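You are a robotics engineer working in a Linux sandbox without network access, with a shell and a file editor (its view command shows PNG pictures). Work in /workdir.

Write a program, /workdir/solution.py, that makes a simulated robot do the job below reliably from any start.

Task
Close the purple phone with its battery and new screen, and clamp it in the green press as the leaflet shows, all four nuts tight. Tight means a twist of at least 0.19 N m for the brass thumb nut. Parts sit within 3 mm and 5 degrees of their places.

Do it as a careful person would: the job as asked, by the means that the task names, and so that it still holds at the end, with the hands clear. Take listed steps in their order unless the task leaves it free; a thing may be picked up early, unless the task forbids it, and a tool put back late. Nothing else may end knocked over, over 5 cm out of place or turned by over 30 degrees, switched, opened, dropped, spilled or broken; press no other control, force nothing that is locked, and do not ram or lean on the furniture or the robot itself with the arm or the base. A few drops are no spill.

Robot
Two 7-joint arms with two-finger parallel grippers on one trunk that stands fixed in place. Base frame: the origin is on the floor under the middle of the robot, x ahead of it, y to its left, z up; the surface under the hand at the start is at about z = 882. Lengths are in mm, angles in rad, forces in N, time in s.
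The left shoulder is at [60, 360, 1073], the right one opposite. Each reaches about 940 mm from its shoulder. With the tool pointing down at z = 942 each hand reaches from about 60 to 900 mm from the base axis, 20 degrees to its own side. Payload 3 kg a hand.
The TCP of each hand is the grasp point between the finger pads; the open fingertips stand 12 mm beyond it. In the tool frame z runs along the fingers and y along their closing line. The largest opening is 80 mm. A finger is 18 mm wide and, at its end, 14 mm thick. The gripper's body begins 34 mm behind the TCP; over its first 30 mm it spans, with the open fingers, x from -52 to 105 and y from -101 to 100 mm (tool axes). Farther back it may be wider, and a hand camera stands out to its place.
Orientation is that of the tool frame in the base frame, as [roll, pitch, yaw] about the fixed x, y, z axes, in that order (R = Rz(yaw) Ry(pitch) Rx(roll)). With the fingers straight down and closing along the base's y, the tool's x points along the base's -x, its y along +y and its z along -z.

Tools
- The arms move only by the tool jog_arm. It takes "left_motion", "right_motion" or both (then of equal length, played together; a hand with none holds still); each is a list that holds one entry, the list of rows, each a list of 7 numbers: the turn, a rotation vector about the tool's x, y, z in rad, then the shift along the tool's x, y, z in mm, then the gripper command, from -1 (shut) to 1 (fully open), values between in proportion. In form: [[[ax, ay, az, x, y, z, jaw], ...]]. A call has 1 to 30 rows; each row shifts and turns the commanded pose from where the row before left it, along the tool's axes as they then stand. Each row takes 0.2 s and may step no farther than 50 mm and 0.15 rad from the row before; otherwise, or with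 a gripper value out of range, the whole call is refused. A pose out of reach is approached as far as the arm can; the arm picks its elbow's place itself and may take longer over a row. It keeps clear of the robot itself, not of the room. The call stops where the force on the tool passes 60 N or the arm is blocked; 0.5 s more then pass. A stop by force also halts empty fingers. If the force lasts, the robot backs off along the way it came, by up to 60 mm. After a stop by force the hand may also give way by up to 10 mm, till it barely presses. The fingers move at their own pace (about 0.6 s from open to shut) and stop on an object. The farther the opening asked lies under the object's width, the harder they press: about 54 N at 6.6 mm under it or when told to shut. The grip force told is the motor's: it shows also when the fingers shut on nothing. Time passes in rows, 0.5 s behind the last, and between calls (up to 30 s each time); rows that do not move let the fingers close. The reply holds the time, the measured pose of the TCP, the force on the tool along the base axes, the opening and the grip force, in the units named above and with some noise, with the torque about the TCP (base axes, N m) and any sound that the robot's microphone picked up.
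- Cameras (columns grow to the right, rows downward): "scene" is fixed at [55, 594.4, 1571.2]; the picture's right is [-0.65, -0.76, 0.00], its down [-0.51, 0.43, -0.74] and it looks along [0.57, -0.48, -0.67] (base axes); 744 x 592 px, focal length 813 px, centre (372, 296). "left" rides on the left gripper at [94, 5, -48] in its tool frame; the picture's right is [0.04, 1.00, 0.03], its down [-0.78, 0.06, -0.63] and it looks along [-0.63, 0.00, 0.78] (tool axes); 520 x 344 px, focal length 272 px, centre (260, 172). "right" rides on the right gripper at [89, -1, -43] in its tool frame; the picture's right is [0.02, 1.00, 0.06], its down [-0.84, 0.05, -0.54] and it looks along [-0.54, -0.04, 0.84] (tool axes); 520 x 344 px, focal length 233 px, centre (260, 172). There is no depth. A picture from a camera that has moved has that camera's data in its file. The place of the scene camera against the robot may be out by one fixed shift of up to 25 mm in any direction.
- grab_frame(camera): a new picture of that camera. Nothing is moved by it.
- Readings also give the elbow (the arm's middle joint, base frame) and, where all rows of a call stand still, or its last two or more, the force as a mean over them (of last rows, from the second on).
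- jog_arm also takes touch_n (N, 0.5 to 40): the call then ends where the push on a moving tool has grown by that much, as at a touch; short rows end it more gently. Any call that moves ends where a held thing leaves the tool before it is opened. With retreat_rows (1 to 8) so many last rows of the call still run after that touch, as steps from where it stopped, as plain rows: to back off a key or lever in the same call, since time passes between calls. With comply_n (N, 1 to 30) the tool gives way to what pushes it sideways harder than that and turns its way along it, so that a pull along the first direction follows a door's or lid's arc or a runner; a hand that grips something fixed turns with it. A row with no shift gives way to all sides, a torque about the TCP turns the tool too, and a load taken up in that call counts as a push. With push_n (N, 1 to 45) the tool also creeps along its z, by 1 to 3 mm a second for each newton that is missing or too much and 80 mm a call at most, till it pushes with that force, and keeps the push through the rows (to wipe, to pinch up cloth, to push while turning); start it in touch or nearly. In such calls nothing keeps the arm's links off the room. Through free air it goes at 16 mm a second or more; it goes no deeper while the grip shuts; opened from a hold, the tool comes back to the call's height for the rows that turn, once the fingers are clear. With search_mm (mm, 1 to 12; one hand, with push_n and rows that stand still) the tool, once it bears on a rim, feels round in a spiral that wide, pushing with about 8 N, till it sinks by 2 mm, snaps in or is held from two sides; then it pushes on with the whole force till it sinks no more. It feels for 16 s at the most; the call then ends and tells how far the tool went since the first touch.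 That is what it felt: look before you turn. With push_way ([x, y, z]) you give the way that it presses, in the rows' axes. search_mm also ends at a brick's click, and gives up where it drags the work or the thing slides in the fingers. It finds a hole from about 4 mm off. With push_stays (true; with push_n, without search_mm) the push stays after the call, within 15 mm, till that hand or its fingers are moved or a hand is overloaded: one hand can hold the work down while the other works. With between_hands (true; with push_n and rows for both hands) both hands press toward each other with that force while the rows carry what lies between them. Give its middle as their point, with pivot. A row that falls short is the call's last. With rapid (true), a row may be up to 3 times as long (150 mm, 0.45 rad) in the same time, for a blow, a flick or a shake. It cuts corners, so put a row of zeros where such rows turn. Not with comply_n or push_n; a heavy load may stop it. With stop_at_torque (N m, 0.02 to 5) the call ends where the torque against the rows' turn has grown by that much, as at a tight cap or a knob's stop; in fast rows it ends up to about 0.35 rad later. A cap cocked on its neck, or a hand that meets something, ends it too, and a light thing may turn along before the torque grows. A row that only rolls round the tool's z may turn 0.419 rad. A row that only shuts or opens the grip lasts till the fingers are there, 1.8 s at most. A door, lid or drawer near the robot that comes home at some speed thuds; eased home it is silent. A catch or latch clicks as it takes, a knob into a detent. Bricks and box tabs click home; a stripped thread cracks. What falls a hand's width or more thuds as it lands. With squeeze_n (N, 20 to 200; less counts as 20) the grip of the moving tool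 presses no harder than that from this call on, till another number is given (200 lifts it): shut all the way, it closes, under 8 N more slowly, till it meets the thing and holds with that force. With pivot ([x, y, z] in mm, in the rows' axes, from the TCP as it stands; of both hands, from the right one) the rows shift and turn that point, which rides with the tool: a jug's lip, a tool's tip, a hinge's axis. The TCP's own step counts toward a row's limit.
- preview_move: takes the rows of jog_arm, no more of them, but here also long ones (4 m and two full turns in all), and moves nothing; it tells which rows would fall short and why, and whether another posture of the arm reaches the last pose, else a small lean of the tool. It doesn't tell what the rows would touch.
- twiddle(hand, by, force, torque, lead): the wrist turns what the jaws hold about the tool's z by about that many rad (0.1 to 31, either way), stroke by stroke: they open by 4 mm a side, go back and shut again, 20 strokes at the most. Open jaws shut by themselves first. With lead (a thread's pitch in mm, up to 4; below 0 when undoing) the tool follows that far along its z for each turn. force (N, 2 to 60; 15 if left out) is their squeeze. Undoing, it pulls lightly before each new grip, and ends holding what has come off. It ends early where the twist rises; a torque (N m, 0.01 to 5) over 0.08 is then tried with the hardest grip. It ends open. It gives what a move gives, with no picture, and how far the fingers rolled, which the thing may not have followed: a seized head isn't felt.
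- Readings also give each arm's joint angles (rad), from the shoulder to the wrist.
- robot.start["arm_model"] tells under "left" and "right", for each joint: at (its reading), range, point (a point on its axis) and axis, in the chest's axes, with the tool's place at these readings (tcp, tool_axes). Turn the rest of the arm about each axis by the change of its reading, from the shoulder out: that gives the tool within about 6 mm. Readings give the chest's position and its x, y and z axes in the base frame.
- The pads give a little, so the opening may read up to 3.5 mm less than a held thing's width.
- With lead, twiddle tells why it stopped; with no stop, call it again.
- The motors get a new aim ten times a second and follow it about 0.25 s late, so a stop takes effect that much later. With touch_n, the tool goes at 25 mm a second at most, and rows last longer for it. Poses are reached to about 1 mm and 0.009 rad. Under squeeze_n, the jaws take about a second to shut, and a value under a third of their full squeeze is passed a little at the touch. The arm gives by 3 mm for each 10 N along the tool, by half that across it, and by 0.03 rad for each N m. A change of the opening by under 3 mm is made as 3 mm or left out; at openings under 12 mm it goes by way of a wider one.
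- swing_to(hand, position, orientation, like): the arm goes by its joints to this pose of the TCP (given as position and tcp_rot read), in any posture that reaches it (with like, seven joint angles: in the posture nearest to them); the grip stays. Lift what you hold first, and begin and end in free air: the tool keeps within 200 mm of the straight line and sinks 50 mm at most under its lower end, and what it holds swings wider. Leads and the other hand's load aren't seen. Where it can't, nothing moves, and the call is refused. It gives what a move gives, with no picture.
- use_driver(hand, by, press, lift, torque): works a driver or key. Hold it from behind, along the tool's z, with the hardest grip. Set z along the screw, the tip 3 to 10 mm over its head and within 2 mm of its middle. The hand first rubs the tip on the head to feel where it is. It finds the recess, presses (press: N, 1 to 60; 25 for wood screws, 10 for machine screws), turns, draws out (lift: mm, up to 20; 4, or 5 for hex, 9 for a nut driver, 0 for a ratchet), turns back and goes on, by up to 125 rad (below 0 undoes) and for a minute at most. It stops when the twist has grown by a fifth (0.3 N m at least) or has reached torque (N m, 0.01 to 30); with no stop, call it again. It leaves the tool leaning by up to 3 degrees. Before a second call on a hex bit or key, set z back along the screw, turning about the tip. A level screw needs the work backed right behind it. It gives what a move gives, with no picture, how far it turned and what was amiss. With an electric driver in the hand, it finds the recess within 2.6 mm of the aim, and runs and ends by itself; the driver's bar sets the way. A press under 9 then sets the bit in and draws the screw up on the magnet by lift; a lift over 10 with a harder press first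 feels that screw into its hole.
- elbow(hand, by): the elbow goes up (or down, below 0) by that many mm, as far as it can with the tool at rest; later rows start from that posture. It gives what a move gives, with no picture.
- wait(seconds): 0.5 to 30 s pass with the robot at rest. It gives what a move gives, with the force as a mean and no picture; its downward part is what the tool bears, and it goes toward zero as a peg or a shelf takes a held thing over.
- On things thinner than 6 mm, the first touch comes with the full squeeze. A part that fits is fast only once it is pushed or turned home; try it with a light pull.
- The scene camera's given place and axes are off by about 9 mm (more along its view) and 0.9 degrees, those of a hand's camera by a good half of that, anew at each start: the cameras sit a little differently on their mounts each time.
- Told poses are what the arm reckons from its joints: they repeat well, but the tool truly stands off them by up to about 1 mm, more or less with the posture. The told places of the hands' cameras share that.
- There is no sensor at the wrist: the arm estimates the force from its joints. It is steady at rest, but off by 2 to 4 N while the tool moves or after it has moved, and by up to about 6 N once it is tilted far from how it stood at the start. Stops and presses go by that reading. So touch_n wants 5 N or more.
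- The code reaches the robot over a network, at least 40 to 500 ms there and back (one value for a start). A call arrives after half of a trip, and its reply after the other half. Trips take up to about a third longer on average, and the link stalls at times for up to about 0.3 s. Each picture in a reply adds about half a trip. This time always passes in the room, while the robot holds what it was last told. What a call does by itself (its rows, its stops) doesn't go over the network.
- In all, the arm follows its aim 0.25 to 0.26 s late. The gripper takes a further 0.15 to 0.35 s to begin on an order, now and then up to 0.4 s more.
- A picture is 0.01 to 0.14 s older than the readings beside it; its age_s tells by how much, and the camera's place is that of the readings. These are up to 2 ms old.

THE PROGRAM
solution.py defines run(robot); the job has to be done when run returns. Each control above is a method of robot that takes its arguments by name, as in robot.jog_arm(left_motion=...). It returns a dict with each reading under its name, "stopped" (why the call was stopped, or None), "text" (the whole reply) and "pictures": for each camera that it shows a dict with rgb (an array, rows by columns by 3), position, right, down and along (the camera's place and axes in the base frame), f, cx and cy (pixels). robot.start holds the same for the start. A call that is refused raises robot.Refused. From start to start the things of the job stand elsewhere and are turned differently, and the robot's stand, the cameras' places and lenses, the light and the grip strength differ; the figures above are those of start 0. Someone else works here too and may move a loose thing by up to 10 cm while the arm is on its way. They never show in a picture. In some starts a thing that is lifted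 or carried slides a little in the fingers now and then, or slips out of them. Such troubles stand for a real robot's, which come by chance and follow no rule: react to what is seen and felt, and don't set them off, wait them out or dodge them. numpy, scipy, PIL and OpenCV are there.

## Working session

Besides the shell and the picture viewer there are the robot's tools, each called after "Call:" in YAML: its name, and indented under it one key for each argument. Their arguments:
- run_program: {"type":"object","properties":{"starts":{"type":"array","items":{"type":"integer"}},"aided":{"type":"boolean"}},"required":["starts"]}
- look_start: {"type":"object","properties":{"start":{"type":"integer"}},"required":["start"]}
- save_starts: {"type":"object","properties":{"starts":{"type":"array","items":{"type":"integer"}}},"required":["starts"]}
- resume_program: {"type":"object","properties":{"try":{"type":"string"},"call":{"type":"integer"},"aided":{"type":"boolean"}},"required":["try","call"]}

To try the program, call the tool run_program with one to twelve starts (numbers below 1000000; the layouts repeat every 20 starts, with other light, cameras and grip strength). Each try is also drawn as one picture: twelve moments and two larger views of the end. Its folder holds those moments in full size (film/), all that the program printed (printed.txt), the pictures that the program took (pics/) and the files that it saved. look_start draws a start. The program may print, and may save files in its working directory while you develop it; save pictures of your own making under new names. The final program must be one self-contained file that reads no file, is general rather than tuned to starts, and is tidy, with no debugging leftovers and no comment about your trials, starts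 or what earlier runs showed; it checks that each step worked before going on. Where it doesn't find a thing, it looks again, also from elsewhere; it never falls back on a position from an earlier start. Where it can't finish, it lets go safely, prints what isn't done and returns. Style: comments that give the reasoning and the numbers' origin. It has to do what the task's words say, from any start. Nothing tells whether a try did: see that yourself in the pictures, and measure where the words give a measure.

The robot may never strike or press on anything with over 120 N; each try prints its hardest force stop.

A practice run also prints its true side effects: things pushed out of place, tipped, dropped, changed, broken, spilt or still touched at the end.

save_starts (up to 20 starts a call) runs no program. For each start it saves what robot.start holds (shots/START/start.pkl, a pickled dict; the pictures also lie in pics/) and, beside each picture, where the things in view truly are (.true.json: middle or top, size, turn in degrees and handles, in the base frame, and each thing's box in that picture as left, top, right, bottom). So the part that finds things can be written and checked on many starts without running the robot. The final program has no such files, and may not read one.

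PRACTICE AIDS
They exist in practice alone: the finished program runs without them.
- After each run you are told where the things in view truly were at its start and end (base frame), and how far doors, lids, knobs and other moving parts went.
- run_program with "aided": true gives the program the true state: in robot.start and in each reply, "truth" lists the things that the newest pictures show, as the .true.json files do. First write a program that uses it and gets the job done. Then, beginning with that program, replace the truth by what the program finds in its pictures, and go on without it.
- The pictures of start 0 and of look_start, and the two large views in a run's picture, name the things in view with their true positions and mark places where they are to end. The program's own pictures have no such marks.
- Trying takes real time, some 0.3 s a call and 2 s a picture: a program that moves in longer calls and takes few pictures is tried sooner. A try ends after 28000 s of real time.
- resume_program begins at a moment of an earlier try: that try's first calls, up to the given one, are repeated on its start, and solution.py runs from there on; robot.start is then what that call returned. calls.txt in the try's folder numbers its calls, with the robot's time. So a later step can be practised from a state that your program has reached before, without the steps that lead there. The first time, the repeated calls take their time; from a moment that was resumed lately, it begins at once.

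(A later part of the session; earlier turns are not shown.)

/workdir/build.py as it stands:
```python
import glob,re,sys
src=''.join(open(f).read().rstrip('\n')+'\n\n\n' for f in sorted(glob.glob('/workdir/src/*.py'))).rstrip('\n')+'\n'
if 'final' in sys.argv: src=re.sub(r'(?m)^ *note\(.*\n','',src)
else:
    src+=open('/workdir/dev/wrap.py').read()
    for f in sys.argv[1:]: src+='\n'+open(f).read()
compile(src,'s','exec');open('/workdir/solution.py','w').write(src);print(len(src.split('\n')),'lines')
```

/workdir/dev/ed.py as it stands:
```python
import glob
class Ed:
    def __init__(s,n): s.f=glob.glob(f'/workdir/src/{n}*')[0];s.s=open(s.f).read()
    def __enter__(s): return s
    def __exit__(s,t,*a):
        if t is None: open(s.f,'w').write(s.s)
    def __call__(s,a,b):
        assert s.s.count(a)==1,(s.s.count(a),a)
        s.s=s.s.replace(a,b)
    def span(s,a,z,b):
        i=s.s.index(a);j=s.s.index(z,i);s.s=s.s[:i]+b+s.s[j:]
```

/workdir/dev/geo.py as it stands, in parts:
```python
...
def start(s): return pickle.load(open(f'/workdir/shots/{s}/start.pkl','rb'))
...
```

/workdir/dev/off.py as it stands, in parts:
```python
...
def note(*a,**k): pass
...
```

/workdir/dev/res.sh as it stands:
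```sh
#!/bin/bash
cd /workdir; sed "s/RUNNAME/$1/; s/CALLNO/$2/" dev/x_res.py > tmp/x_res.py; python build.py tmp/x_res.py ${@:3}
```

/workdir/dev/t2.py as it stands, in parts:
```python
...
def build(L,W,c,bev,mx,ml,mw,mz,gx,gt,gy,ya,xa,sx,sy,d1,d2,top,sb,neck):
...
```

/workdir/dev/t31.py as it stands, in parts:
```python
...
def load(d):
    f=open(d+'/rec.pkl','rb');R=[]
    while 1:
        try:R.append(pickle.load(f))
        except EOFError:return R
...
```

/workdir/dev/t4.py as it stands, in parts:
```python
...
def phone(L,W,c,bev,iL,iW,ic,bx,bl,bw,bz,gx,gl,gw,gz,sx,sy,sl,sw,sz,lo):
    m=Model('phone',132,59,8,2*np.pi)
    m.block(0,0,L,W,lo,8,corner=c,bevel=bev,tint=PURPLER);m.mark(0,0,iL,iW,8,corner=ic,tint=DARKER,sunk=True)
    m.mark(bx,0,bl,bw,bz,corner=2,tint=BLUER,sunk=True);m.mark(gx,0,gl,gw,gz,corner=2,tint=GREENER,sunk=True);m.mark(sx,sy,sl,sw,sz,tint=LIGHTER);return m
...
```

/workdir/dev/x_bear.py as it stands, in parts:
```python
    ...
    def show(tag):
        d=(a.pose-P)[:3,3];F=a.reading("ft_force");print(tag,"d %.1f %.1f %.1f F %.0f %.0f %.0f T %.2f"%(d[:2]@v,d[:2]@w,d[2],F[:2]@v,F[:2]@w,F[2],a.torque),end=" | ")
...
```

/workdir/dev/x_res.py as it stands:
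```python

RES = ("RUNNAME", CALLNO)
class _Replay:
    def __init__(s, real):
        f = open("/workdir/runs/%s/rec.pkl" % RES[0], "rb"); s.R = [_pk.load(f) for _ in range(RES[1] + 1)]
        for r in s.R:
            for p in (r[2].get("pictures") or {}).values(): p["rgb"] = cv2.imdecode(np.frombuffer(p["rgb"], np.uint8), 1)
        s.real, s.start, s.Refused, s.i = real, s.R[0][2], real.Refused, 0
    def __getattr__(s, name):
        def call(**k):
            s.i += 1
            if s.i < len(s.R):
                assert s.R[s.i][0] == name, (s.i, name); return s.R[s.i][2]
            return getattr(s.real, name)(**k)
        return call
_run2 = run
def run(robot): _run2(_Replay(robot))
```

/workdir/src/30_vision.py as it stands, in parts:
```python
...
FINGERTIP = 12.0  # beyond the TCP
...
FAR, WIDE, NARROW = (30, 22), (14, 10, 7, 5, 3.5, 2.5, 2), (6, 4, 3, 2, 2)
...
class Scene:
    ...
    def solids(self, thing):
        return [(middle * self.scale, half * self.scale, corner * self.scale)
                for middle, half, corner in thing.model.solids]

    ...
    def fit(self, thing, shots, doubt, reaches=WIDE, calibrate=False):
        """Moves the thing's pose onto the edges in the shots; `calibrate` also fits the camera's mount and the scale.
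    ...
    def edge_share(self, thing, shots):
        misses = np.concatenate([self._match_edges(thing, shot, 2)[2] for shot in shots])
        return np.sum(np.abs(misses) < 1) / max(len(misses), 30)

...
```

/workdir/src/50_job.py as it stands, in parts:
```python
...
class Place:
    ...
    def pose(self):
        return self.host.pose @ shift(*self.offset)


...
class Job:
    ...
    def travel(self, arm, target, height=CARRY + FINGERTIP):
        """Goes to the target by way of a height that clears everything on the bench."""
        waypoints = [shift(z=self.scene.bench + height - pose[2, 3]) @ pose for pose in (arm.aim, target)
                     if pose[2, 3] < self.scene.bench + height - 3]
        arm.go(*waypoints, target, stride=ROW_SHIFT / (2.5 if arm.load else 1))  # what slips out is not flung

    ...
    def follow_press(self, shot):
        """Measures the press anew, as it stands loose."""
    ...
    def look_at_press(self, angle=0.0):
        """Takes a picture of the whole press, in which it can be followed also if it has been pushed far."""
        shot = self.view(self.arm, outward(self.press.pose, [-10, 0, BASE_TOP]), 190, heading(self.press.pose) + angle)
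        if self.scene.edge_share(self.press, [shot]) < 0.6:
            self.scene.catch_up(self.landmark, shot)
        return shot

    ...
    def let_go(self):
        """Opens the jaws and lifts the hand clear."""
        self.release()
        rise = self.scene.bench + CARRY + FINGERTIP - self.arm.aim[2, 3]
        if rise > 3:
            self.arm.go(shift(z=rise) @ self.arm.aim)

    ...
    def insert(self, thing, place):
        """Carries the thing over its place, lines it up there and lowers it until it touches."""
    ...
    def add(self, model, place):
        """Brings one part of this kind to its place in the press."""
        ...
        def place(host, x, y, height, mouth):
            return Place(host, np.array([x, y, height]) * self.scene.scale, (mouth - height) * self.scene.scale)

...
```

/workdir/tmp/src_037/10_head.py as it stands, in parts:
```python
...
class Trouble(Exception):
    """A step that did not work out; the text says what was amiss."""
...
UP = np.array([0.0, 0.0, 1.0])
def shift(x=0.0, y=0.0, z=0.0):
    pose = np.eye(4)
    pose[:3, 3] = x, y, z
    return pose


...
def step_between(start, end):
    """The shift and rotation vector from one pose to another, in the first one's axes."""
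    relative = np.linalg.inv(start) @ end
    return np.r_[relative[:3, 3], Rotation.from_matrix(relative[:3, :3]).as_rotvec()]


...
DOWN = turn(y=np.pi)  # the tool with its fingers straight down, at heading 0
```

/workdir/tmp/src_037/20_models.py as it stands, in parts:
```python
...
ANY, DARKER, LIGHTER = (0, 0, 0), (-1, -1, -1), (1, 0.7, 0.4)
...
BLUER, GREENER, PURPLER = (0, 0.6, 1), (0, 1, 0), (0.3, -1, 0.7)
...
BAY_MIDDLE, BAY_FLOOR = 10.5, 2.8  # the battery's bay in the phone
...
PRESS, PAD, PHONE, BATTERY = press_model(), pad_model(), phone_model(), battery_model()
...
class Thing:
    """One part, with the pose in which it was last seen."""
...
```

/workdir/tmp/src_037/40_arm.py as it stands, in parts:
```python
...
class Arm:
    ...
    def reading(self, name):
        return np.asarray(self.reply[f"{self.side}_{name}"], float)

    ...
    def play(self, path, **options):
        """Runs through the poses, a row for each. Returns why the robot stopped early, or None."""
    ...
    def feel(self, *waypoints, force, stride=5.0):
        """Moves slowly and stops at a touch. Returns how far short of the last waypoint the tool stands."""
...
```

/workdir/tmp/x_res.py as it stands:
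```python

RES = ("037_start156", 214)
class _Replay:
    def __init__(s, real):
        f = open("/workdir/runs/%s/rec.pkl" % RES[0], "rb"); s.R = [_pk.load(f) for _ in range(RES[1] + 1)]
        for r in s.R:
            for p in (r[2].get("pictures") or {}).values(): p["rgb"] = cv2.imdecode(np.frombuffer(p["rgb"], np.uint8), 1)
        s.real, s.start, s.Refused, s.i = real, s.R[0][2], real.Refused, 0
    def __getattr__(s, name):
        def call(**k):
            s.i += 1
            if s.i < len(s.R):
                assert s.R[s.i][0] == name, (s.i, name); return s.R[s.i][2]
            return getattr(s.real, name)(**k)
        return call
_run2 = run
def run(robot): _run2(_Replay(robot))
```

```bash
cd /workdir && python - <<'E'
import sys;sys.path.insert(0,'dev')
from ed import Ed
with Ed(50) as r:
    r('''    # ---- the nuts
''','''    def lies_flat(self, battery, phone):
        """Whether the battery is down on the floor of its bay. It takes two views to tell heights this well."""
        scene = self.scene
        shots = [self.look_at_press(angle) for angle in (0.7, -0.7)]
        self.follow_press(shots[-1])
        scene.fit(phone, shots, SETTLED, NARROW)
        scene.fit(battery, shots, SETTLED, NARROW)
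        _, _, height, roll, pitch, _ = step_between(phone.pose, battery.pose)
        corner = height - BAY_FLOOR * scene.scale + (abs(roll) * BATTERY.width + abs(pitch) * BATTERY.length) / 2
        note("  flat", corner, step_between(phone.pose, battery.pose) * [1, 1, 1, 1e3, 1e3, 1e3], scene.edge_share(phone, shots), scene.edge_share(battery, shots), truth=battery)
        return corner < 1.8  # the bay's walls are 3 mm high

    def seat(self, battery, phone):
        """The battery drops the last bit and may stay on the edge of its bay. The shut fingertips wiggle it home."""
        arm = self.arm
        for reach in (2.5, 3.5, 4.5):
            top = battery.pose @ shift(z=BATTERY.height + FINGERTIP) @ DOWN
            arm.opening = 0.0
            self.travel(arm, shift(z=20) @ top)
            short = arm.feel(shift(z=-4) @ top, force=6, stride=2)
            pressed = shift(z=arm.pose[2, 3] - arm.aim[2, 3] - 2.5) @ arm.aim  # the arm gives by this much at 8 N
            note("  rub", short - 4, arm.pose, arm.reading("ft_force"), truth=battery)
            ways = (0, 0), (1, 0), (-1, 0), (0, 0), (0, 1), (0, -1), (0, 0)
            arm.play([pressed @ shift(reach * x, reach * y) for x, y in ways for _ in range(3)])
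            note("  rubbed", arm.pose, arm.reading("ft_force"), truth=battery)
            self.let_go()
            if self.lies_flat(battery, phone):
                return
        raise Trouble("the battery does not lie flat in its bay")

    # ---- the nuts
''')
    r('''        self.add(BATTERY, place(phone, BAY_MIDDLE, 0, BAY_FLOOR, PHONE.height))
''','''        battery = self.add(BATTERY, place(phone, BAY_MIDDLE, 0, BAY_FLOOR, PHONE.height))
        self.seat(battery, phone)
''')
with Ed(30) as r:
    r('''HELD = np.array([1, 1, 0.1''','''SETTLED = np.array([2, 2, 2, 0.03, 0.03, 0.03])
HELD = np.array([1, 1, 0.1''')
E
cat > dev/x_seat.py <<'E'

_seat = Job.seat
def _st(s, b, p):
    s.lies_flat(b, p); _seat(s, b, p); raise Trouble("test over")
Job.seat = _st
E
bash dev/res.sh 037_start156 86 dev/x_seat.py
```

```text
1688 lines
```

Call:
resume_program:
  try: "037_start156"
  call: 86
  aided: true

```text
start 156: the program ran to its end; ended at 159 s after 14 calls; force stops 0; side effects: none; picture: runs/039_start156/film.png
truly, at the start (base frame, mm): green screen press middle [340.0, 151.0, 914.0], turned 14.0 degrees; red press pad middle [404.0, -81.0, 900.0], turned 15.0 degrees; open purple phone middle [332.0, 269.0, 900.0], turned 8.0 degrees; pouch battery middle [588.0, -44.0, 898.0], turned 14.0 degrees; replacement screen middle [381.0, 6.0, 898.0], turned 15.0 degrees; red press pad middle [608.0, -125.0, 899.0], turned 14.0 degrees; pressure plate middle [554.0, 88.0, 913.0], turned -76.0 degrees; nylon spacer middle [540.0, 308.0, 893.0], turned 51.0 degrees; nylon spacer middle [563.0, 274.0, 893.0], turned 16.0 degrees; nylon spacer middle [466.0, 212.0, 893.0], turned 23.0 degrees; nylon spacer middle [475.0, 311.0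, 893.0], turned -83.0 degrees; brass thumb nut middle [512.0, 254.0, 896.0], turned 104.0 degrees; brass thumb nut middle [524.0, 206.0, 896.0], turned 104.0 degrees; brass thumb nut middle [555.0, 237.0, 896.0], turned -156.0 degrees; brass thumb nut middle [456.0, 257.0, 896.0], turned 168.0 degrees; phone mat middle [332.0, 269.0, 890.0], turned -82.0 degrees
truly, at the end (base frame, mm): green screen press middle [341.0, 150.0, 914.0], turned 14.0 degrees; red press pad middle [341.0, 150.0, 901.0], turned 14.0 degrees; open purple phone middle [340.0, 150.0, 908.0], turned 14.0 degrees; pouch battery middle [350.0, 153.0, 909.0], turned 14.0 degrees; replacement screen middle [381.0, 6.0, 898.0], turned 15.0 degrees; red press pad middle [608.0, -125.0, 899.0], turned 14.0 degrees; pressure plate middle [554.0, 88.0, 913.0], turned -76.0 degrees; nylon spacer middle [540.0, 308.0, 893.0], turned 51.0 degrees; nylon spacer middle [563.0, 274.0, 893.0], turned 16.0 degrees; nylon spacer middle [466.0, 212.0, 893.0], turned 23.0 degrees; nylon spacer middle [475.0, 311.0, 893.0], turned -83.0 degrees; brass thumb nut middle [512.0, 254.0, 896.0], turned 104.0 degrees; brass thumb nut middle [524.0, 206.0, 896.0], turned 104.0 degrees; brass thumb nut middle [555.0, 237.0, 896.0], turned -156.0 degrees; brass thumb nut middle [456.0, 257.0, 896.0], turned 168.0 degrees; bath lid middle [619.0, -367.0, 999.0], turned to -0.0 degrees (shut 0.0, open 105.0)
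truly, parts that move: bath lid turns from 0 (shut) to 105 (open) degrees: -0 at the start, -0 to -0 on the way, -0 at the end
Not done, the phone is not clamped: test over.
```

```bash
cd /workdir && awk '{n=$1; sub(/^\./,"",n)} n+0>=86' runs/039_start156/log.txt | cut -c1-190
```

```text
86 123   press 0.94 [0.1 -0.6 0.0 0.0 0.0 -0.8] <340.7 150.4 884.1 h13.8 t0.2> TRUE 341 150 884 h14 t0
86 123   inspect 0.99 [0.97 1.00] [-1.3 0.7 2.9 -5.7 3.6 4.3] TRUE 349 154 910 h14 t0
.87 133   go right <330.3 147.1 1019.8 h53.9 t0.0> [-0.6 0.1 -0.1] [1.0 2.6 2.1]
.89 136   go right <330.0 148.4 1019.8 h-26.3 t0.0> [-0.1 0.2 -0.2] [3.1 -1.5 -0.8]
90 136   press 0.93 [-0.2 -0.1 0.0 -0.0 -0.0 0.0] <340.5 150.2 884.1 h13.8 t0.2> TRUE 341 150 884 h14 t0
90 136   flat 2.91 [9.4 1.7 5.3 -11.5 4.2 5.0] 0.80 1.00 TRUE 349 154 910 h14 t0
.91 139   go right <349.7 153.7 945.8 h14.1 t0.5> [0.2 -0.1 0.1] [0.4 1.6 0.1]
.92 142   STOP stopped in row 12 (right hand): the force on the tool changed by as much as was asked; the commanded pose now lies on the row's line, as far along as 
92 142   rub 0.68 <349.6 154.0 926.5 h14.1 t0.5> [-0.7 0.4 1.1] TRUE 349 154 910 h14 t0
93 147   rubbed <350.1 153.4 923.5 h14.1 t0.6> [0.0 1.0 -0.5] TRUE 350 153 907 h14 t0
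.94 149   go right <349.7 153.7 988.1 h14.1 t0.5> [0.3 -0.6 0.5] [2.4 -0.4 0.1]
.95 151   go right <330.1 146.9 1019.8 h53.9 t0.0> [-0.1 0.0 0.1] [-2.2 -3.4 0.1]
.97 154   go right <329.8 148.3 1019.8 h-26.3 t0.0> [-0.3 -0.1 0.2] [3.1 -3.5 0.3]
98 154   press 0.90 [0.0 0.0 -0.0 -0.0 0.0 -0.1] <340.6 150.2 884.1 h13.8 t0.2> TRUE 341 150 884 h14 t0
98 154   flat 0.23 [10.7 0.7 2.7 -7.5 3.0 0.8] 0.86 1.00 TRUE 350 153 907 h14 t0
.99 158   go right <380.0 -380.0 1204.1 h-0.0 t0.0> [-0.8 -0.4 0.6] [0.9 -1.7 -1.4]
.100 159   swing right [-0.1 -0.8 0.0 2.4 0.0 1.5 -0.1] [-0.2 0.5 -0.1 2.0 2.0 -0.0]
100 159 END cpu 7.68
```

```bash
cd /workdir && for r in 037_start213 026_start135 026_start150 026_start152 026_start156 037_start205 025_start150; do echo $r $(grep "ADD screen" runs/$r/log.txt | head -1); done
python - <<'E'
s=open('/workdir/dev/x_res.py').read()
s=s.replace('RES = ("RUNNAME", CALLNO)','RESUMES = "RUNNAME".split(",")')
s=s.replace('''        f = open("/workdir/runs/%s/rec.pkl" % RES[0], "rb"); s.R = [_pk.load(f) for _ in range(RES[1] + 1)]
''','''        best = None
        for item in RESUMES:
            name, n = item.split(":"); f = open("/workdir/runs/%s/rec.pkl" % name, "rb"); R = [_pk.load(f) for _ in range(int(n) + 1)]
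            miss = abs([r[2]["time"] for r in R if "time" in r[2]][-1] - real.start["time"])
            if best is None or miss < best: best, s.R = miss, R
''')
open('/workdir/dev/x_res.py','w').write(s)
open('/workdir/dev/res.sh','w').write('#!/bin/bash\n# res.sh RUN:CALL[,RUN:CALL...] [extra dev files]; CALL must be a move\ncd /workdir; sed "s/RUNNAME/$1/" dev/x_res.py > tmp/x_res.py; python build.py tmp/x_res.py ${@:2}\n')
E
```

```text
037_start213 84 131 ADD screen
026_start135 84 128 ADD screen
026_start150 86 127 ADD screen
026_start152 103 159 ADD screen
026_start156 86 123 ADD screen
037_start205 86 152 ADD screen
025_start150 86 130 ADD screen
```

```bash
cd /workdir && bash dev/res.sh 037_start213:83,026_start135:83,026_start150:85,025_start150:85,037_start205:85 dev/x_seat.py
```

```text
1692 lines
```

Call:
resume_program:
  try: "037_start213"
  call: 83
  aided: true

```text
start 213: the program ran to its end; ended at 165 s after 15 calls; force stops 0; side effects: none; picture: runs/040_start213/film.png
truly, at the start (base frame, mm): green screen press middle [400.0, 66.0, 903.0], turned -1.0 degrees; red press pad middle [401.0, -138.0, 890.0], turned 4.0 degrees; open purple phone middle [364.0, 190.0, 891.0], turned 4.0 degrees; pouch battery middle [583.0, -158.0, 888.0], turned -176.0 degrees; replacement screen middle [396.0, -52.0, 888.0], turned 4.0 degrees; red press pad middle [586.0, -246.0, 889.0], turned 1.0 degrees; pressure plate middle [577.0, -21.0, 903.0], turned -118.0 degrees; nylon spacer middle [634.0, 229.0, 883.0], turned -85.0 degrees; nylon spacer middle [506.0, -152.0, 878.0], turned -113.0 degrees; nylon spacer middle [609.0, 129.0, 883.0], turned -47.0 degrees; nylon spacer middle [567.0, 223.0, 883.0], turned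 121.0 degrees; brass thumb nut middle [579.0, 171.0, 886.0], turned -99.0 degrees; brass thumb nut middle [582.0, 100.0, 886.0], turned -25.0 degrees; brass thumb nut middle [533.0, 204.0, 886.0], turned 2.0 degrees; brass thumb nut middle [517.0, 120.0, 886.0], turned 170.0 degrees; press parts mat middle [582.0, -18.0, 880.0], turned -89.0 degrees
truly, at the end (base frame, mm): green screen press middle [400.0, 66.0, 903.0], turned -1.0 degrees; red press pad middle [400.0, 66.0, 891.0], turned -1.0 degrees; open purple phone middle [400.0, 66.0, 898.0], turned -1.0 degrees; pouch battery middle [409.0, 67.0, 899.0], turned -1.0 degrees; replacement screen middle [396.0, -52.0, 888.0], turned 4.0 degrees; red press pad middle [586.0, -246.0, 889.0], turned 1.0 degrees; pressure plate middle [577.0, -21.0, 903.0], turned -118.0 degrees; nylon spacer middle [634.0, 229.0, 883.0], turned -85.0 degrees; nylon spacer middle [506.0, -152.0, 878.0], turned -113.0 degrees; nylon spacer middle [609.0, 129.0, 883.0], turned -47.0 degrees; nylon spacer middle [567.0, 223.0, 883.0], turned 121.0 degrees; brass thumb nut middle [579.0, 171.0, 886.0], turned -99.0 degrees; brass thumb nut middle [582.0, 100.0, 886.0], turned -25.0 degrees; brass thumb nut middle [533.0, 204.0, 886.0], turned 2.0 degrees; bath lid middle [541.0, -469.0, 989.0], turned to -0.0 degrees (shut 0.0, open 105.0); bath run key middle [446.0, -533.0, 926.0], slid to -0.0 (shut 0.0, open 2.0)
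truly, parts that move: bath lid turns from 0 (shut) to 105 (open) degrees: -0 at the start, -0 to -0 on the way, -0 at the end; bath run key slides from 0 (shut) to 2 (open) mm: -0 at the start, -0 to -0 on the way, -0 at the end
Not done, the phone is not clamped: test over.
```

Call:
resume_program:
  try: "026_start135"
  call: 83
  aided: true

```text
start 135: the program ran to its end; ended at 163 s after 15 calls; force stops 0; side effects: none; picture: runs/041_start135/film.png
truly, at the start (base frame, mm): green screen press middle [430.0, -12.0, 901.0], turned -19.0 degrees; red press pad middle [374.0, -211.0, 888.0], turned -2.0 degrees; open purple phone middle [470.0, 119.0, 889.0], turned -2.0 degrees; pouch battery middle [559.0, -273.0, 887.0], turned -11.0 degrees; replacement screen middle [377.0, -123.0, 886.0], turned -2.0 degrees; red press pad middle [544.0, -354.0, 888.0], turned -11.0 degrees; pressure plate middle [585.0, -140.0, 901.0], turned -101.0 degrees; nylon spacer middle [656.0, 72.0, 882.0], turned 165.0 degrees; nylon spacer middle [676.0, 10.0, 882.0], turned -130.0 degrees; nylon spacer middle [549.0, 11.0, 882.0], turned -105.0 degrees; nylon spacer middle [579.0, -31.0, 882.0], turned 172.0 degrees; brass thumb nut middle [617.0, 28.0, 885.0], turned 79.0 degrees; brass thumb nut middle [621.0, -14.0, 885.0], turned -108.0 degrees; brass thumb nut middle [585.0, 92.0, 885.0], turned 54.0 degrees; brass thumb nut middle [566.0, 37.0, 885.0], turned -38.0 degrees; phone mat middle [470.0, 119.0, 879.0], turned -92.0 degrees
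truly, at the end (base frame, mm): green screen press middle [430.0, -12.0, 901.0], turned -19.0 degrees; red press pad middle [430.0, -12.0, 889.0], turned -19.0 degrees; open purple phone middle [430.0, -12.0, 896.0], turned -19.0 degrees; pouch battery middle [439.0, -15.0, 897.0], turned -19.0 degrees; replacement screen middle [377.0, -123.0, 886.0], turned -2.0 degrees; red press pad middle [544.0, -354.0, 888.0], turned -11.0 degrees; pressure plate middle [585.0, -140.0, 901.0], turned -101.0 degrees; nylon spacer middle [656.0, 72.0, 882.0], turned 165.0 degrees; nylon spacer middle [676.0, 10.0, 882.0], turned -130.0 degrees; nylon spacer middle [549.0, 11.0, 882.0], turned -105.0 degrees; nylon spacer middle [579.0, -31.0, 882.0], turned 172.0 degrees; brass thumb nut middle [617.0, 28.0, 885.0], turned 79.0 degrees; brass thumb nut middle [621.0, -14.0, 885.0], turned -108.0 degrees; brass thumb nut middle [585.0, 92.0, 885.0], turned 54.0 degrees; brass thumb nut middle [566.0, 37.0, 885.0], turned -38.0 degrees; bath lid middle [450.0, -579.0, 988.0], turned to -0.0 degrees (shut 0.0, open 105.0)
truly, parts that move: bath lid turns from 0 (shut) to 105 (open) degrees: -0 at the start, -0 to -0 on the way, -0 at the end
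Not done, the phone is not clamped: test over.
```

Call:
resume_program:
  try: "026_start150"
  call: 85
  aided: true

```text
start 150: the program ran to its end; ended at 163 s after 15 calls; force stops 0; side effects: none; picture: runs/042_start150/film.png
truly, at the start (base frame, mm): green screen press middle [371.0, 126.0, 905.0], turned 1.0 degrees; red press pad middle [402.0, -100.0, 891.0], turned 3.0 degrees; open purple phone middle [408.0, 250.0, 893.0], turned 6.0 degrees; pouch battery middle [585.0, -117.0, 891.0], turned -3.0 degrees; replacement screen middle [397.0, -8.0, 889.0], turned 3.0 degrees; red press pad middle [592.0, -202.0, 891.0], turned 3.0 degrees; pressure plate middle [554.0, -9.0, 905.0], turned 6.0 degrees; nylon spacer middle [623.0, 270.0, 885.0], turned 131.0 degrees; nylon spacer middle [518.0, 147.0, 885.0], turned -130.0 degrees; nylon spacer middle [612.0, 172.0, 885.0], turned -9.0 degrees; nylon spacer middle [515.0, 213.0, 885.0], turned 11.0 degrees; brass thumb nut middle [559.0, 203.0, 888.0], turned 59.0 degrees; brass thumb nut middle [567.0, 257.0, 888.0], turned 45.0 degrees; brass thumb nut middle [528.0, 78.0, 888.0], turned -61.0 degrees; brass thumb nut middle [619.0, 115.0, 888.0], turned -8.0 degrees; bath lid middle [553.0, -434.0, 991.0], turned to -0.0 degrees (shut 0.0, open 105.0)
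truly, at the end (base frame, mm): green screen press middle [371.0, 126.0, 905.0], turned 1.0 degrees; open purple phone middle [371.0, 125.0, 900.0], turned 1.0 degrees; replacement screen middle [397.0, -8.0, 889.0], turned 3.0 degrees; red press pad middle [592.0, -202.0, 891.0], turned 3.0 degrees; pressure plate middle [554.0, -9.0, 905.0], turned 6.0 degrees; nylon spacer middle [623.0, 270.0, 885.0], turned 131.0 degrees; nylon spacer middle [518.0, 147.0, 885.0], turned -130.0 degrees; nylon spacer middle [612.0, 172.0, 885.0], turned -9.0 degrees; nylon spacer middle [515.0, 213.0, 885.0], turned 11.0 degrees; brass thumb nut middle [559.0, 203.0, 888.0], turned 59.0 degrees; brass thumb nut middle [567.0, 257.0, 888.0], turned 45.0 degrees; brass thumb nut middle [528.0, 78.0, 888.0], turned -61.0 degrees; brass thumb nut middle [619.0, 115.0, 888.0], turned -8.0 degrees; bath lid middle [553.0, -434.0, 991.0], turned to -0.0 degrees (shut 0.0, open 105.0); bath run key middle [461.0, -500.0, 928.0], slid to -0.0 (shut 0.0, open 2.0); ultrasonic cleaning bath middle [528.0, -435.0, 931.0], turned -87.0 degrees
truly, parts that move: bath lid turns from 0 (shut) to 105 (open) degrees: -0 at the start, -0 to -0 on the way, -0 at the end; bath run key slides from 0 (shut) to 2 (open) mm: -0 at the start, -0 to -0 on the way, -0 at the end
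Not done, the phone is not clamped: test over.
```

Call:
resume_program:
  try: "037_start205"
  call: 85
  aided: true

```text
start 205: the program ran to its end; ended at 192 s after 15 calls; force stops 0; side effects: none; picture: runs/043_start205/film.png
truly, at the start (base frame, mm): green screen press middle [348.0, 184.0, 918.0], turned -4.0 degrees; red press pad middle [357.0, -33.0, 904.0], turned 6.0 degrees; open purple phone middle [345.0, 315.0, 905.0], turned 15.0 degrees; pouch battery middle [599.0, -28.0, 902.0], turned -139.0 degrees; replacement screen middle [347.0, 61.0, 902.0], turned 6.0 degrees; red press pad middle [618.0, -112.0, 903.0], turned 13.0 degrees; pressure plate middle [573.0, 103.0, 917.0], turned 96.0 degrees; nylon spacer middle [577.0, 336.0, 897.0], turned -115.0 degrees; nylon spacer middle [566.0, 291.0, 897.0], turned -87.0 degrees; nylon spacer middle [485.0, 286.0, 897.0], turned -70.0 degrees; nylon spacer middle [526.0, 341.0, 897.0], turned -30.0 degrees; brass thumb nut middle [542.0, 225.0, 900.0], turned -89.0 degrees; brass thumb nut middle [529.0, -10.0, 900.0], turned -174.0 degrees; brass thumb nut middle [469.0, 330.0, 900.0], turned -63.0 degrees; brass thumb nut middle [484.0, 217.0, 900.0], turned 100.0 degrees; screen press leaflet middle [727.0, 218.0, 1011.0], turned -77.0 degrees
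truly, at the end (base frame, mm): green screen press middle [348.0, 184.0, 918.0], turned -4.0 degrees; red press pad middle [348.0, 184.0, 905.0], turned -4.0 degrees; open purple phone middle [348.0, 184.0, 912.0], turned -4.0 degrees; pouch battery middle [358.0, 183.0, 913.0], turned -4.0 degrees; replacement screen middle [347.0, 61.0, 902.0], turned 6.0 degrees; red press pad middle [618.0, -112.0, 903.0], turned 13.0 degrees; pressure plate middle [573.0, 103.0, 917.0], turned 96.0 degrees; nylon spacer middle [577.0, 336.0, 897.0], turned -115.0 degrees; nylon spacer middle [566.0, 291.0, 897.0], turned -87.0 degrees; nylon spacer middle [485.0, 286.0, 897.0], turned -70.0 degrees; nylon spacer middle [526.0, 341.0, 897.0], turned -30.0 degrees; brass thumb nut middle [542.0, 225.0, 900.0], turned -89.0 degrees; brass thumb nut middle [529.0, -10.0, 900.0], turned -174.0 degrees; brass thumb nut middle [469.0, 330.0, 900.0], turned -63.0 degrees; brass thumb nut middle [484.0, 217.0, 900.0], turned 100.0 degrees; bath run key middle [535.0, -403.0, 940.0], slid to -0.0 (shut 0.0, open 2.0)
truly, parts that move: bath lid turns from 0 (shut) to 105 (open) degrees: -0 at the start, -0 to -0 on the way, -0 at the end; bath run key slides from 0 (shut) to 2 (open) mm: -0 at the start, -0 to -0 on the way, -0 at the end
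Not done, the phone is not clamped: test over.
```

```bash
cd /workdir && for d in runs/04[0-3]*; do echo $d; grep -A40 "inspect" $d/log.txt | tail -32 | grep "  flat\|  rub\|CRASH\|  press" | tail -9 | cut -c1-150; done
```

```text
runs/040_start213
77 118   press 0.90 [-0.1 -0.3 0.0 0.0 0.0 -1.9] <399.6 65.9 874.8 h-0.9 t0.3> TRUE 400 66 874 h-1 t0
79 120   press 0.85 [-0.1 -0.1 -0.0 -0.0 0.0 1.1] <399.5 65.7 874.8 h-0.8 t0.3> TRUE 400 66 874 h-1 t0
84 131   press 0.92 [0.2 0.5 -0.0 -0.0 0.0 1.0] <399.7 66.2 874.8 h-0.7 t0.3> TRUE 400 66 874 h-1 t0
88 142   press 0.86 [0.1 0.0 -0.0 -0.0 0.0 0.1] <399.8 66.2 874.8 h-0.7 t0.3> TRUE 400 66 874 h-1 t0
88 142   flat 2.52 [9.2 -0.0 3.8 4.1 42.5 3.6] 0.81 1.00 TRUE 409 66 897 h-1 t3
90 148   rub -0.22 <410.1 66.4 914.3 h-0.2 t2.6> [0.0 0.5 1.7] TRUE 409 67 897 h-1 t3
91 153   rubbed <409.5 65.7 912.9 h-0.2 t2.6> [-1.7 -3.0 3.4] TRUE 409 67 897 h-1 t0
96 160   press 0.85 [-0.3 -0.0 -0.0 -0.0 0.0 0.6] <399.6 66.2 874.8 h-0.7 t0.3> TRUE 400 66 874 h-1 t0
96 160   flat -0.11 [10.2 0.6 2.4 -3.9 3.3 0.9] 0.79 1.00 TRUE 409 67 897 h-1 t0
runs/041_start135
77 120   press 0.90 [0.2 -0.1 0.0 0.0 0.0 -3.4] <430.2 -12.4 873.7 h-18.8 t0.2> TRUE 430 -12 873 h-19 t0
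79 122   press 0.94 [-0.1 -0.2 -0.0 -0.0 0.0 3.5] <430.1 -12.5 873.7 h-18.6 t0.2> TRUE 430 -12 873 h-19 t0
84 128   press 0.87 [-0.2 0.4 -0.0 0.0 0.0 -0.4] <430.1 -12.1 873.7 h-18.6 t0.2> TRUE 430 -12 873 h-19 t0
88 140   press 0.88 [0.1 -0.2 0.0 -0.0 0.0 0.4] <430.1 -12.3 873.7 h-18.6 t0.2> TRUE 430 -12 873 h-19 t0
88 140   flat 2.51 [8.9 0.4 3.6 -5.4 43.1 4.3] 0.82 0.99 TRUE 438 -14 895 h-18 t3
90 147   rub 0.28 <439.4 -14.8 912.7 h-18.3 t2.8> [-1.4 2.5 1.0] TRUE 438 -15 895 h-18 t3
91 152   rubbed <438.8 -15.3 911.2 h-18.2 t2.6> [-2.5 1.8 6.2] TRUE 440 -15 895 h-19 t0
96 158   press 0.88 [0.1 0.2 -0.0 -0.0 0.0 0.5] <430.2 -12.2 873.7 h-18.6 t0.2> TRUE 430 -12 873 h-19 t0
96 158   flat 0.27 [9.6 0.5 2.3 -11.1 7.7 3.7] 0.80 0.98 TRUE 439 -15 895 h-19 t0
runs/042_start150
79 119   press 0.93 [0.1 0.0 -0.0 -0.0 0.0 -0.5] <371.1 126.1 876.5 h1.1 t0.2> TRUE 371 126 876 h1 t0
81 121   press 0.92 [0.2 -0.2 0.0 -0.0 0.0 0.4] <371.3 125.9 876.5 h1.1 t0.2> TRUE 371 126 876 h1 t0
86 127   press 0.90 [-0.3 0.2 -0.0 0.0 0.0 0.1] <371.0 126.1 876.5 h1.2 t0.2> TRUE 371 126 876 h1 t0
90 140   press 0.92 [-0.1 -0.1 0.0 -0.0 0.0 0.4] <370.9 126.0 876.5 h1.2 t0.2> TRUE 371 126 876 h1 t0
90 140   flat 2.22 [10.5 0.9 3.6 41.8 8.6 10.6] 0.77 0.98 TRUE 381 127 899 h2 t3
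92 146   rub -0.34 <381.7 126.3 915.6 h1.7 t2.3> [-0.9 0.1 1.4] TRUE 381 127 899 h1 t0
93 151   rubbed <381.9 126.1 914.9 h1.7 t2.2> [-1.6 -1.6 5.7] TRUE 382 126 898 h1 t0
98 157   press 0.94 [-0.0 -0.0 0.0 -0.0 0.0 0.5] <370.9 126.0 876.5 h1.2 t0.2> TRUE 371 126 876 h1 t0
98 157   flat 0.12 [10.4 1.1 2.0 31.7 1.4 14.7] 0.81 0.95 TRUE 381 126 899 h1 t0
runs/043_start205
79 136   press 0.93 [0.2 -0.2 0.0 -0.0 0.0 -0.3] <347.7 183.6 888.5 h-4.0 t0.2> TRUE 348 184 889 h-4 t0
81 139   press 0.88 [0.2 -0.1 -0.0 -0.0 0.0 0.1] <347.8 183.5 888.5 h-4.0 t0.2> TRUE 348 184 889 h-4 t0
86 152   press 0.84 [-0.3 0.2 0.0 -0.0 -0.0 -0.1] <347.5 183.8 888.5 h-4.0 t0.2> TRUE 348 184 889 h-4 t0
90 166   press 0.89 [-0.1 0.1 0.0 -0.0 0.0 0.5] <347.4 183.9 888.5 h-4.0 t0.2> TRUE 348 184 889 h-4 t0
90 166   flat -0.37 [11.0 0.4 2.1 -7.3 -3.2 2.6] 0.85 0.07 TRUE 358 183 911 h-4 t0
92 173   rub 0.15 <358.6 182.6 926.7 h-3.8 t0.0> [-0.7 1.2 1.0] TRUE 358 183 911 h-4 t0
93 178   rubbed <358.7 182.1 926.6 h-3.8 t0.1> [0.2 0.7 3.6] TRUE 358 183 911 h-4 t0
98 186   press 0.89 [-0.2 0.1 -0.0 -0.0 0.0 -0.2] <347.3 184.0 888.5 h-4.0 t0.2> TRUE 348 184 889 h-4 t0
98 186   flat -0.28 [10.5 -0.1 2.0 -8.3 -6.6 0.4] 0.80 0.27 TRUE 358 183 911 h-4 t0
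```

```bash
cd /workdir && sed -n 1,60p src/20_models.py
```

```text
# ------------------------------------------------------------------ models
# Sizes were measured in calibrated close views and are those of a kit whose
# press is 176 mm long; all parts of a kit share one scale, found at run time.
# A model's origin is the middle of its underside, x runs along its length.

# Which way the colour (red, green, blue) changes when an edge is crossed inward.
ANY, DARKER, LIGHTER = (0, 0, 0), (-1, -1, -1), (1, 0.7, 0.4)
REDDER, YELLOWER, BRASSIER = (1, -0.5, -0.5), (1, 0.5, -0.3), (0.8, 0.1, -0.7)
BLUER, GREENER, PURPLER = (0, 0.6, 1), (0, 1, 0), (0.3, -1, 0.7)


def outline(length, width, corner):
    """Points and outward normals round a rectangle with round corners (or a circle)."""
    points, normals = [], []
    spacing = np.clip(max(length, width) / 16, 1.0, 2.5)  # small marks are sharp, and so count for more
    half = np.array([length / 2 - corner, width / 2 - corner, 0])
    for quarter in range(4):
        normal, along = turn(z=quarter * np.pi / 2)[:3, :2].T
        side = 2 * abs(along @ half)
        count = int(side / spacing)
        for place in (np.arange(count) - (count - 1) / 2) * spacing:
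            points.append(normal * (half + corner) + along * place)
            normals.append(normal)
        count = int(np.ceil(min(corner, 3 + 0.4 * corner)))
        for angle in (np.arange(count) + 0.5) * np.pi / 2 / max(count, 1):
            radial = normal * np.cos(angle) + along * np.sin(angle)
            points.append((normal + along) * half + radial * corner)
            normals.append(radial)
    return np.array(points), np.array(normals)


class Model:
    """A thing's solids (which hide and obstruct), edges (to measure it) and colours (to find it)."""

    def __init__(self, name, length, width, height, symmetry):
        self.name, self.length, self.width, self.height = name, length, width, height
        self.symmetry = symmetry  # the turn after which it looks the same; 0 if it is round
        self.solids, self.patches = [], []
        self.edges = np.zeros((0, 15))

    def _add_edges(self, points, tangents, faces, least, bevel, tint):
        """An edge shows where the normal of its sight plane is within acos(least) of `faces`."""
        columns = [points, tangents, faces, [least], [bevel], unit(np.array(tint, float)), [len(self.solids) - 1]]
        rows = np.hstack([np.broadcast_to(c, (len(points), np.shape(c)[-1])) for c in columns])
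        self.edges = np.vstack([self.edges, rows])

    def block(self, x, y, length, width, low, high, corner=0.0, bevel=0.0, tint=ANY, rims=(-1, 1)):
        """An upright block, seen by its silhouette; `rims` tells which of its lower and upper rim show."""
        middle = np.array([x, y, (low + high) / 2])
        half = np.array([length, width, high - low]) / 2
        self.solids.append((middle, half, corner))
        points, normals = outline(length, width, corner)
        heights = np.outer(np.arange(1.5 + bevel - half[2], half[2] - 1 - bevel, 2.0), UP)
        for way in (1, -1):
            for rim in rims:
                axis = middle + points - normals * bevel + UP * rim * (half[2] - bevel)
                self._add_edges(axis, way * np.cross(UP, normals), unit(normals + rim * UP), 0.707, bevel, tint)
            for signs in np.array([[1, 1, 0], [1, -1, 0], [-1, 1, 0], [-1, -1, 0]]):
                self._add_edges(middle + signs * (half - corner) + heights, way * UP, unit(signs), 0.707, corner, tint)
```

```bash
cd /workdir && python - <<'E'
import sys;sys.path.insert(0,'dev')
from ed import Ed
with Ed(20) as r:
    r('''tint=ANY, rims=(-1, 1)):
        """An upright block, seen by its silhouette; `rims` tells which of its lower and upper rim show."""
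''','''tint=ANY, rims=(-1, 1), hollow=0.0):
        """An upright block, seen by its silhouette; `rims` tells which of its lower and upper rim show."""
''')
    r('''        self.solids.append((middle, half, corner))
''','''        self.solids.append((middle - UP * hollow / 2, half - UP * hollow / 2, corner))  # a hollow top hides nothing
''')
    r('''bevel=0.2, tint=PURPLER)''','''bevel=0.2, tint=PURPLER, hollow=2.0)''')
with Ed(50) as r:
    r.span('''    def lies_flat(''','''            arm.opening = 0.0
''','''    def lies_flat(self, bay):
        """Whether the battery is down on the floor of its bay. It takes two views to tell heights this well."""
        shots = [self.look_at_press(angle) for angle in (0.7, -0.7)]
        self.follow_press(shots[-1])
        phone, battery = Thing(PHONE, bay.host.pose), Thing(BATTERY, bay.pose)
        for thing in (phone, battery):
            self.scene.fit(thing, shots, SETTLED, NARROW)
        _, _, height, roll, pitch, _ = step_between(phone.pose @ shift(*bay.offset), battery.pose)
        note("  flat", height + (abs(roll) * BATTERY.width + abs(pitch) * BATTERY.length) / 2, step_between(phone.pose, battery.pose) * [1, 1, 1, 1e3, 1e3, 1e3], self.scene.edge_share(phone, shots), self.scene.edge_share(battery, shots), truth=battery)
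        return height + (abs(roll) * BATTERY.width + abs(pitch) * BATTERY.length) / 2 < 1.5  # half the bay's depth

    def seat_battery(self, bay):
        """The battery drops the last bit and may stay on the edge of its bay. The shut fingertips wiggle it home."""
        arm = self.arm
        for reach in (2.5, 3.5, 4.5):
            top = bay.pose @ shift(z=BATTERY.height + FINGERTIP) @ DOWN
''')
E
grep -n "def span" -A6 dev/ed.py; grep -n "def seat_battery" -A22 src/50_job.py | cut -c1-140
```

```text
10:    def span(s,a,z,b):
11-        i=s.s.index(a);j=s.s.index(z,i);s.s=s.s[:i]+b+s.s[j:]
501:    def seat_battery(self, bay):
502-        """The battery drops the last bit and may stay on the edge of its bay. The shut fingertips wiggle it home."""
503-        arm = self.arm
504-        for reach in (2.5, 3.5, 4.5):
505-            top = bay.pose @ shift(z=BATTERY.height + FINGERTIP) @ DOWN
506-            arm.opening = 0.0
507-            self.travel(arm, shift(z=20) @ top)
508-            short = arm.feel(shift(z=-4) @ top, force=6, stride=2)
509-            pressed = shift(z=arm.pose[2, 3] - arm.aim[2, 3] - 2.5) @ arm.aim  # the arm gives by this much at 8 N
510-            note("  rub", short - 4, arm.pose, arm.reading("ft_force"), truth=battery)
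511-            ways = (0, 0), (1, 0), (-1, 0), (0, 0), (0, 1), (0, -1), (0, 0)
512-            arm.play([pressed @ shift(reach * x, reach * y) for x, y in ways for _ in range(3)])
513-            note("  rubbed", arm.pose, arm.reading("ft_force"), truth=battery)
514-            self.let_go()
515-            if self.lies_flat(battery, phone):
516-                return
517-        raise Trouble("the battery does not lie flat in its bay")
518-
519-    # ---- the nuts
520-
521-    def stroke(self, nut, angle, stride=ROW_ROLL, bear_down=False, **options):
522-        """Turns the gripped nut by the angle, or as far as the wrist can. Tells why the robot stopped early."""
523-        arm = self.arm
```

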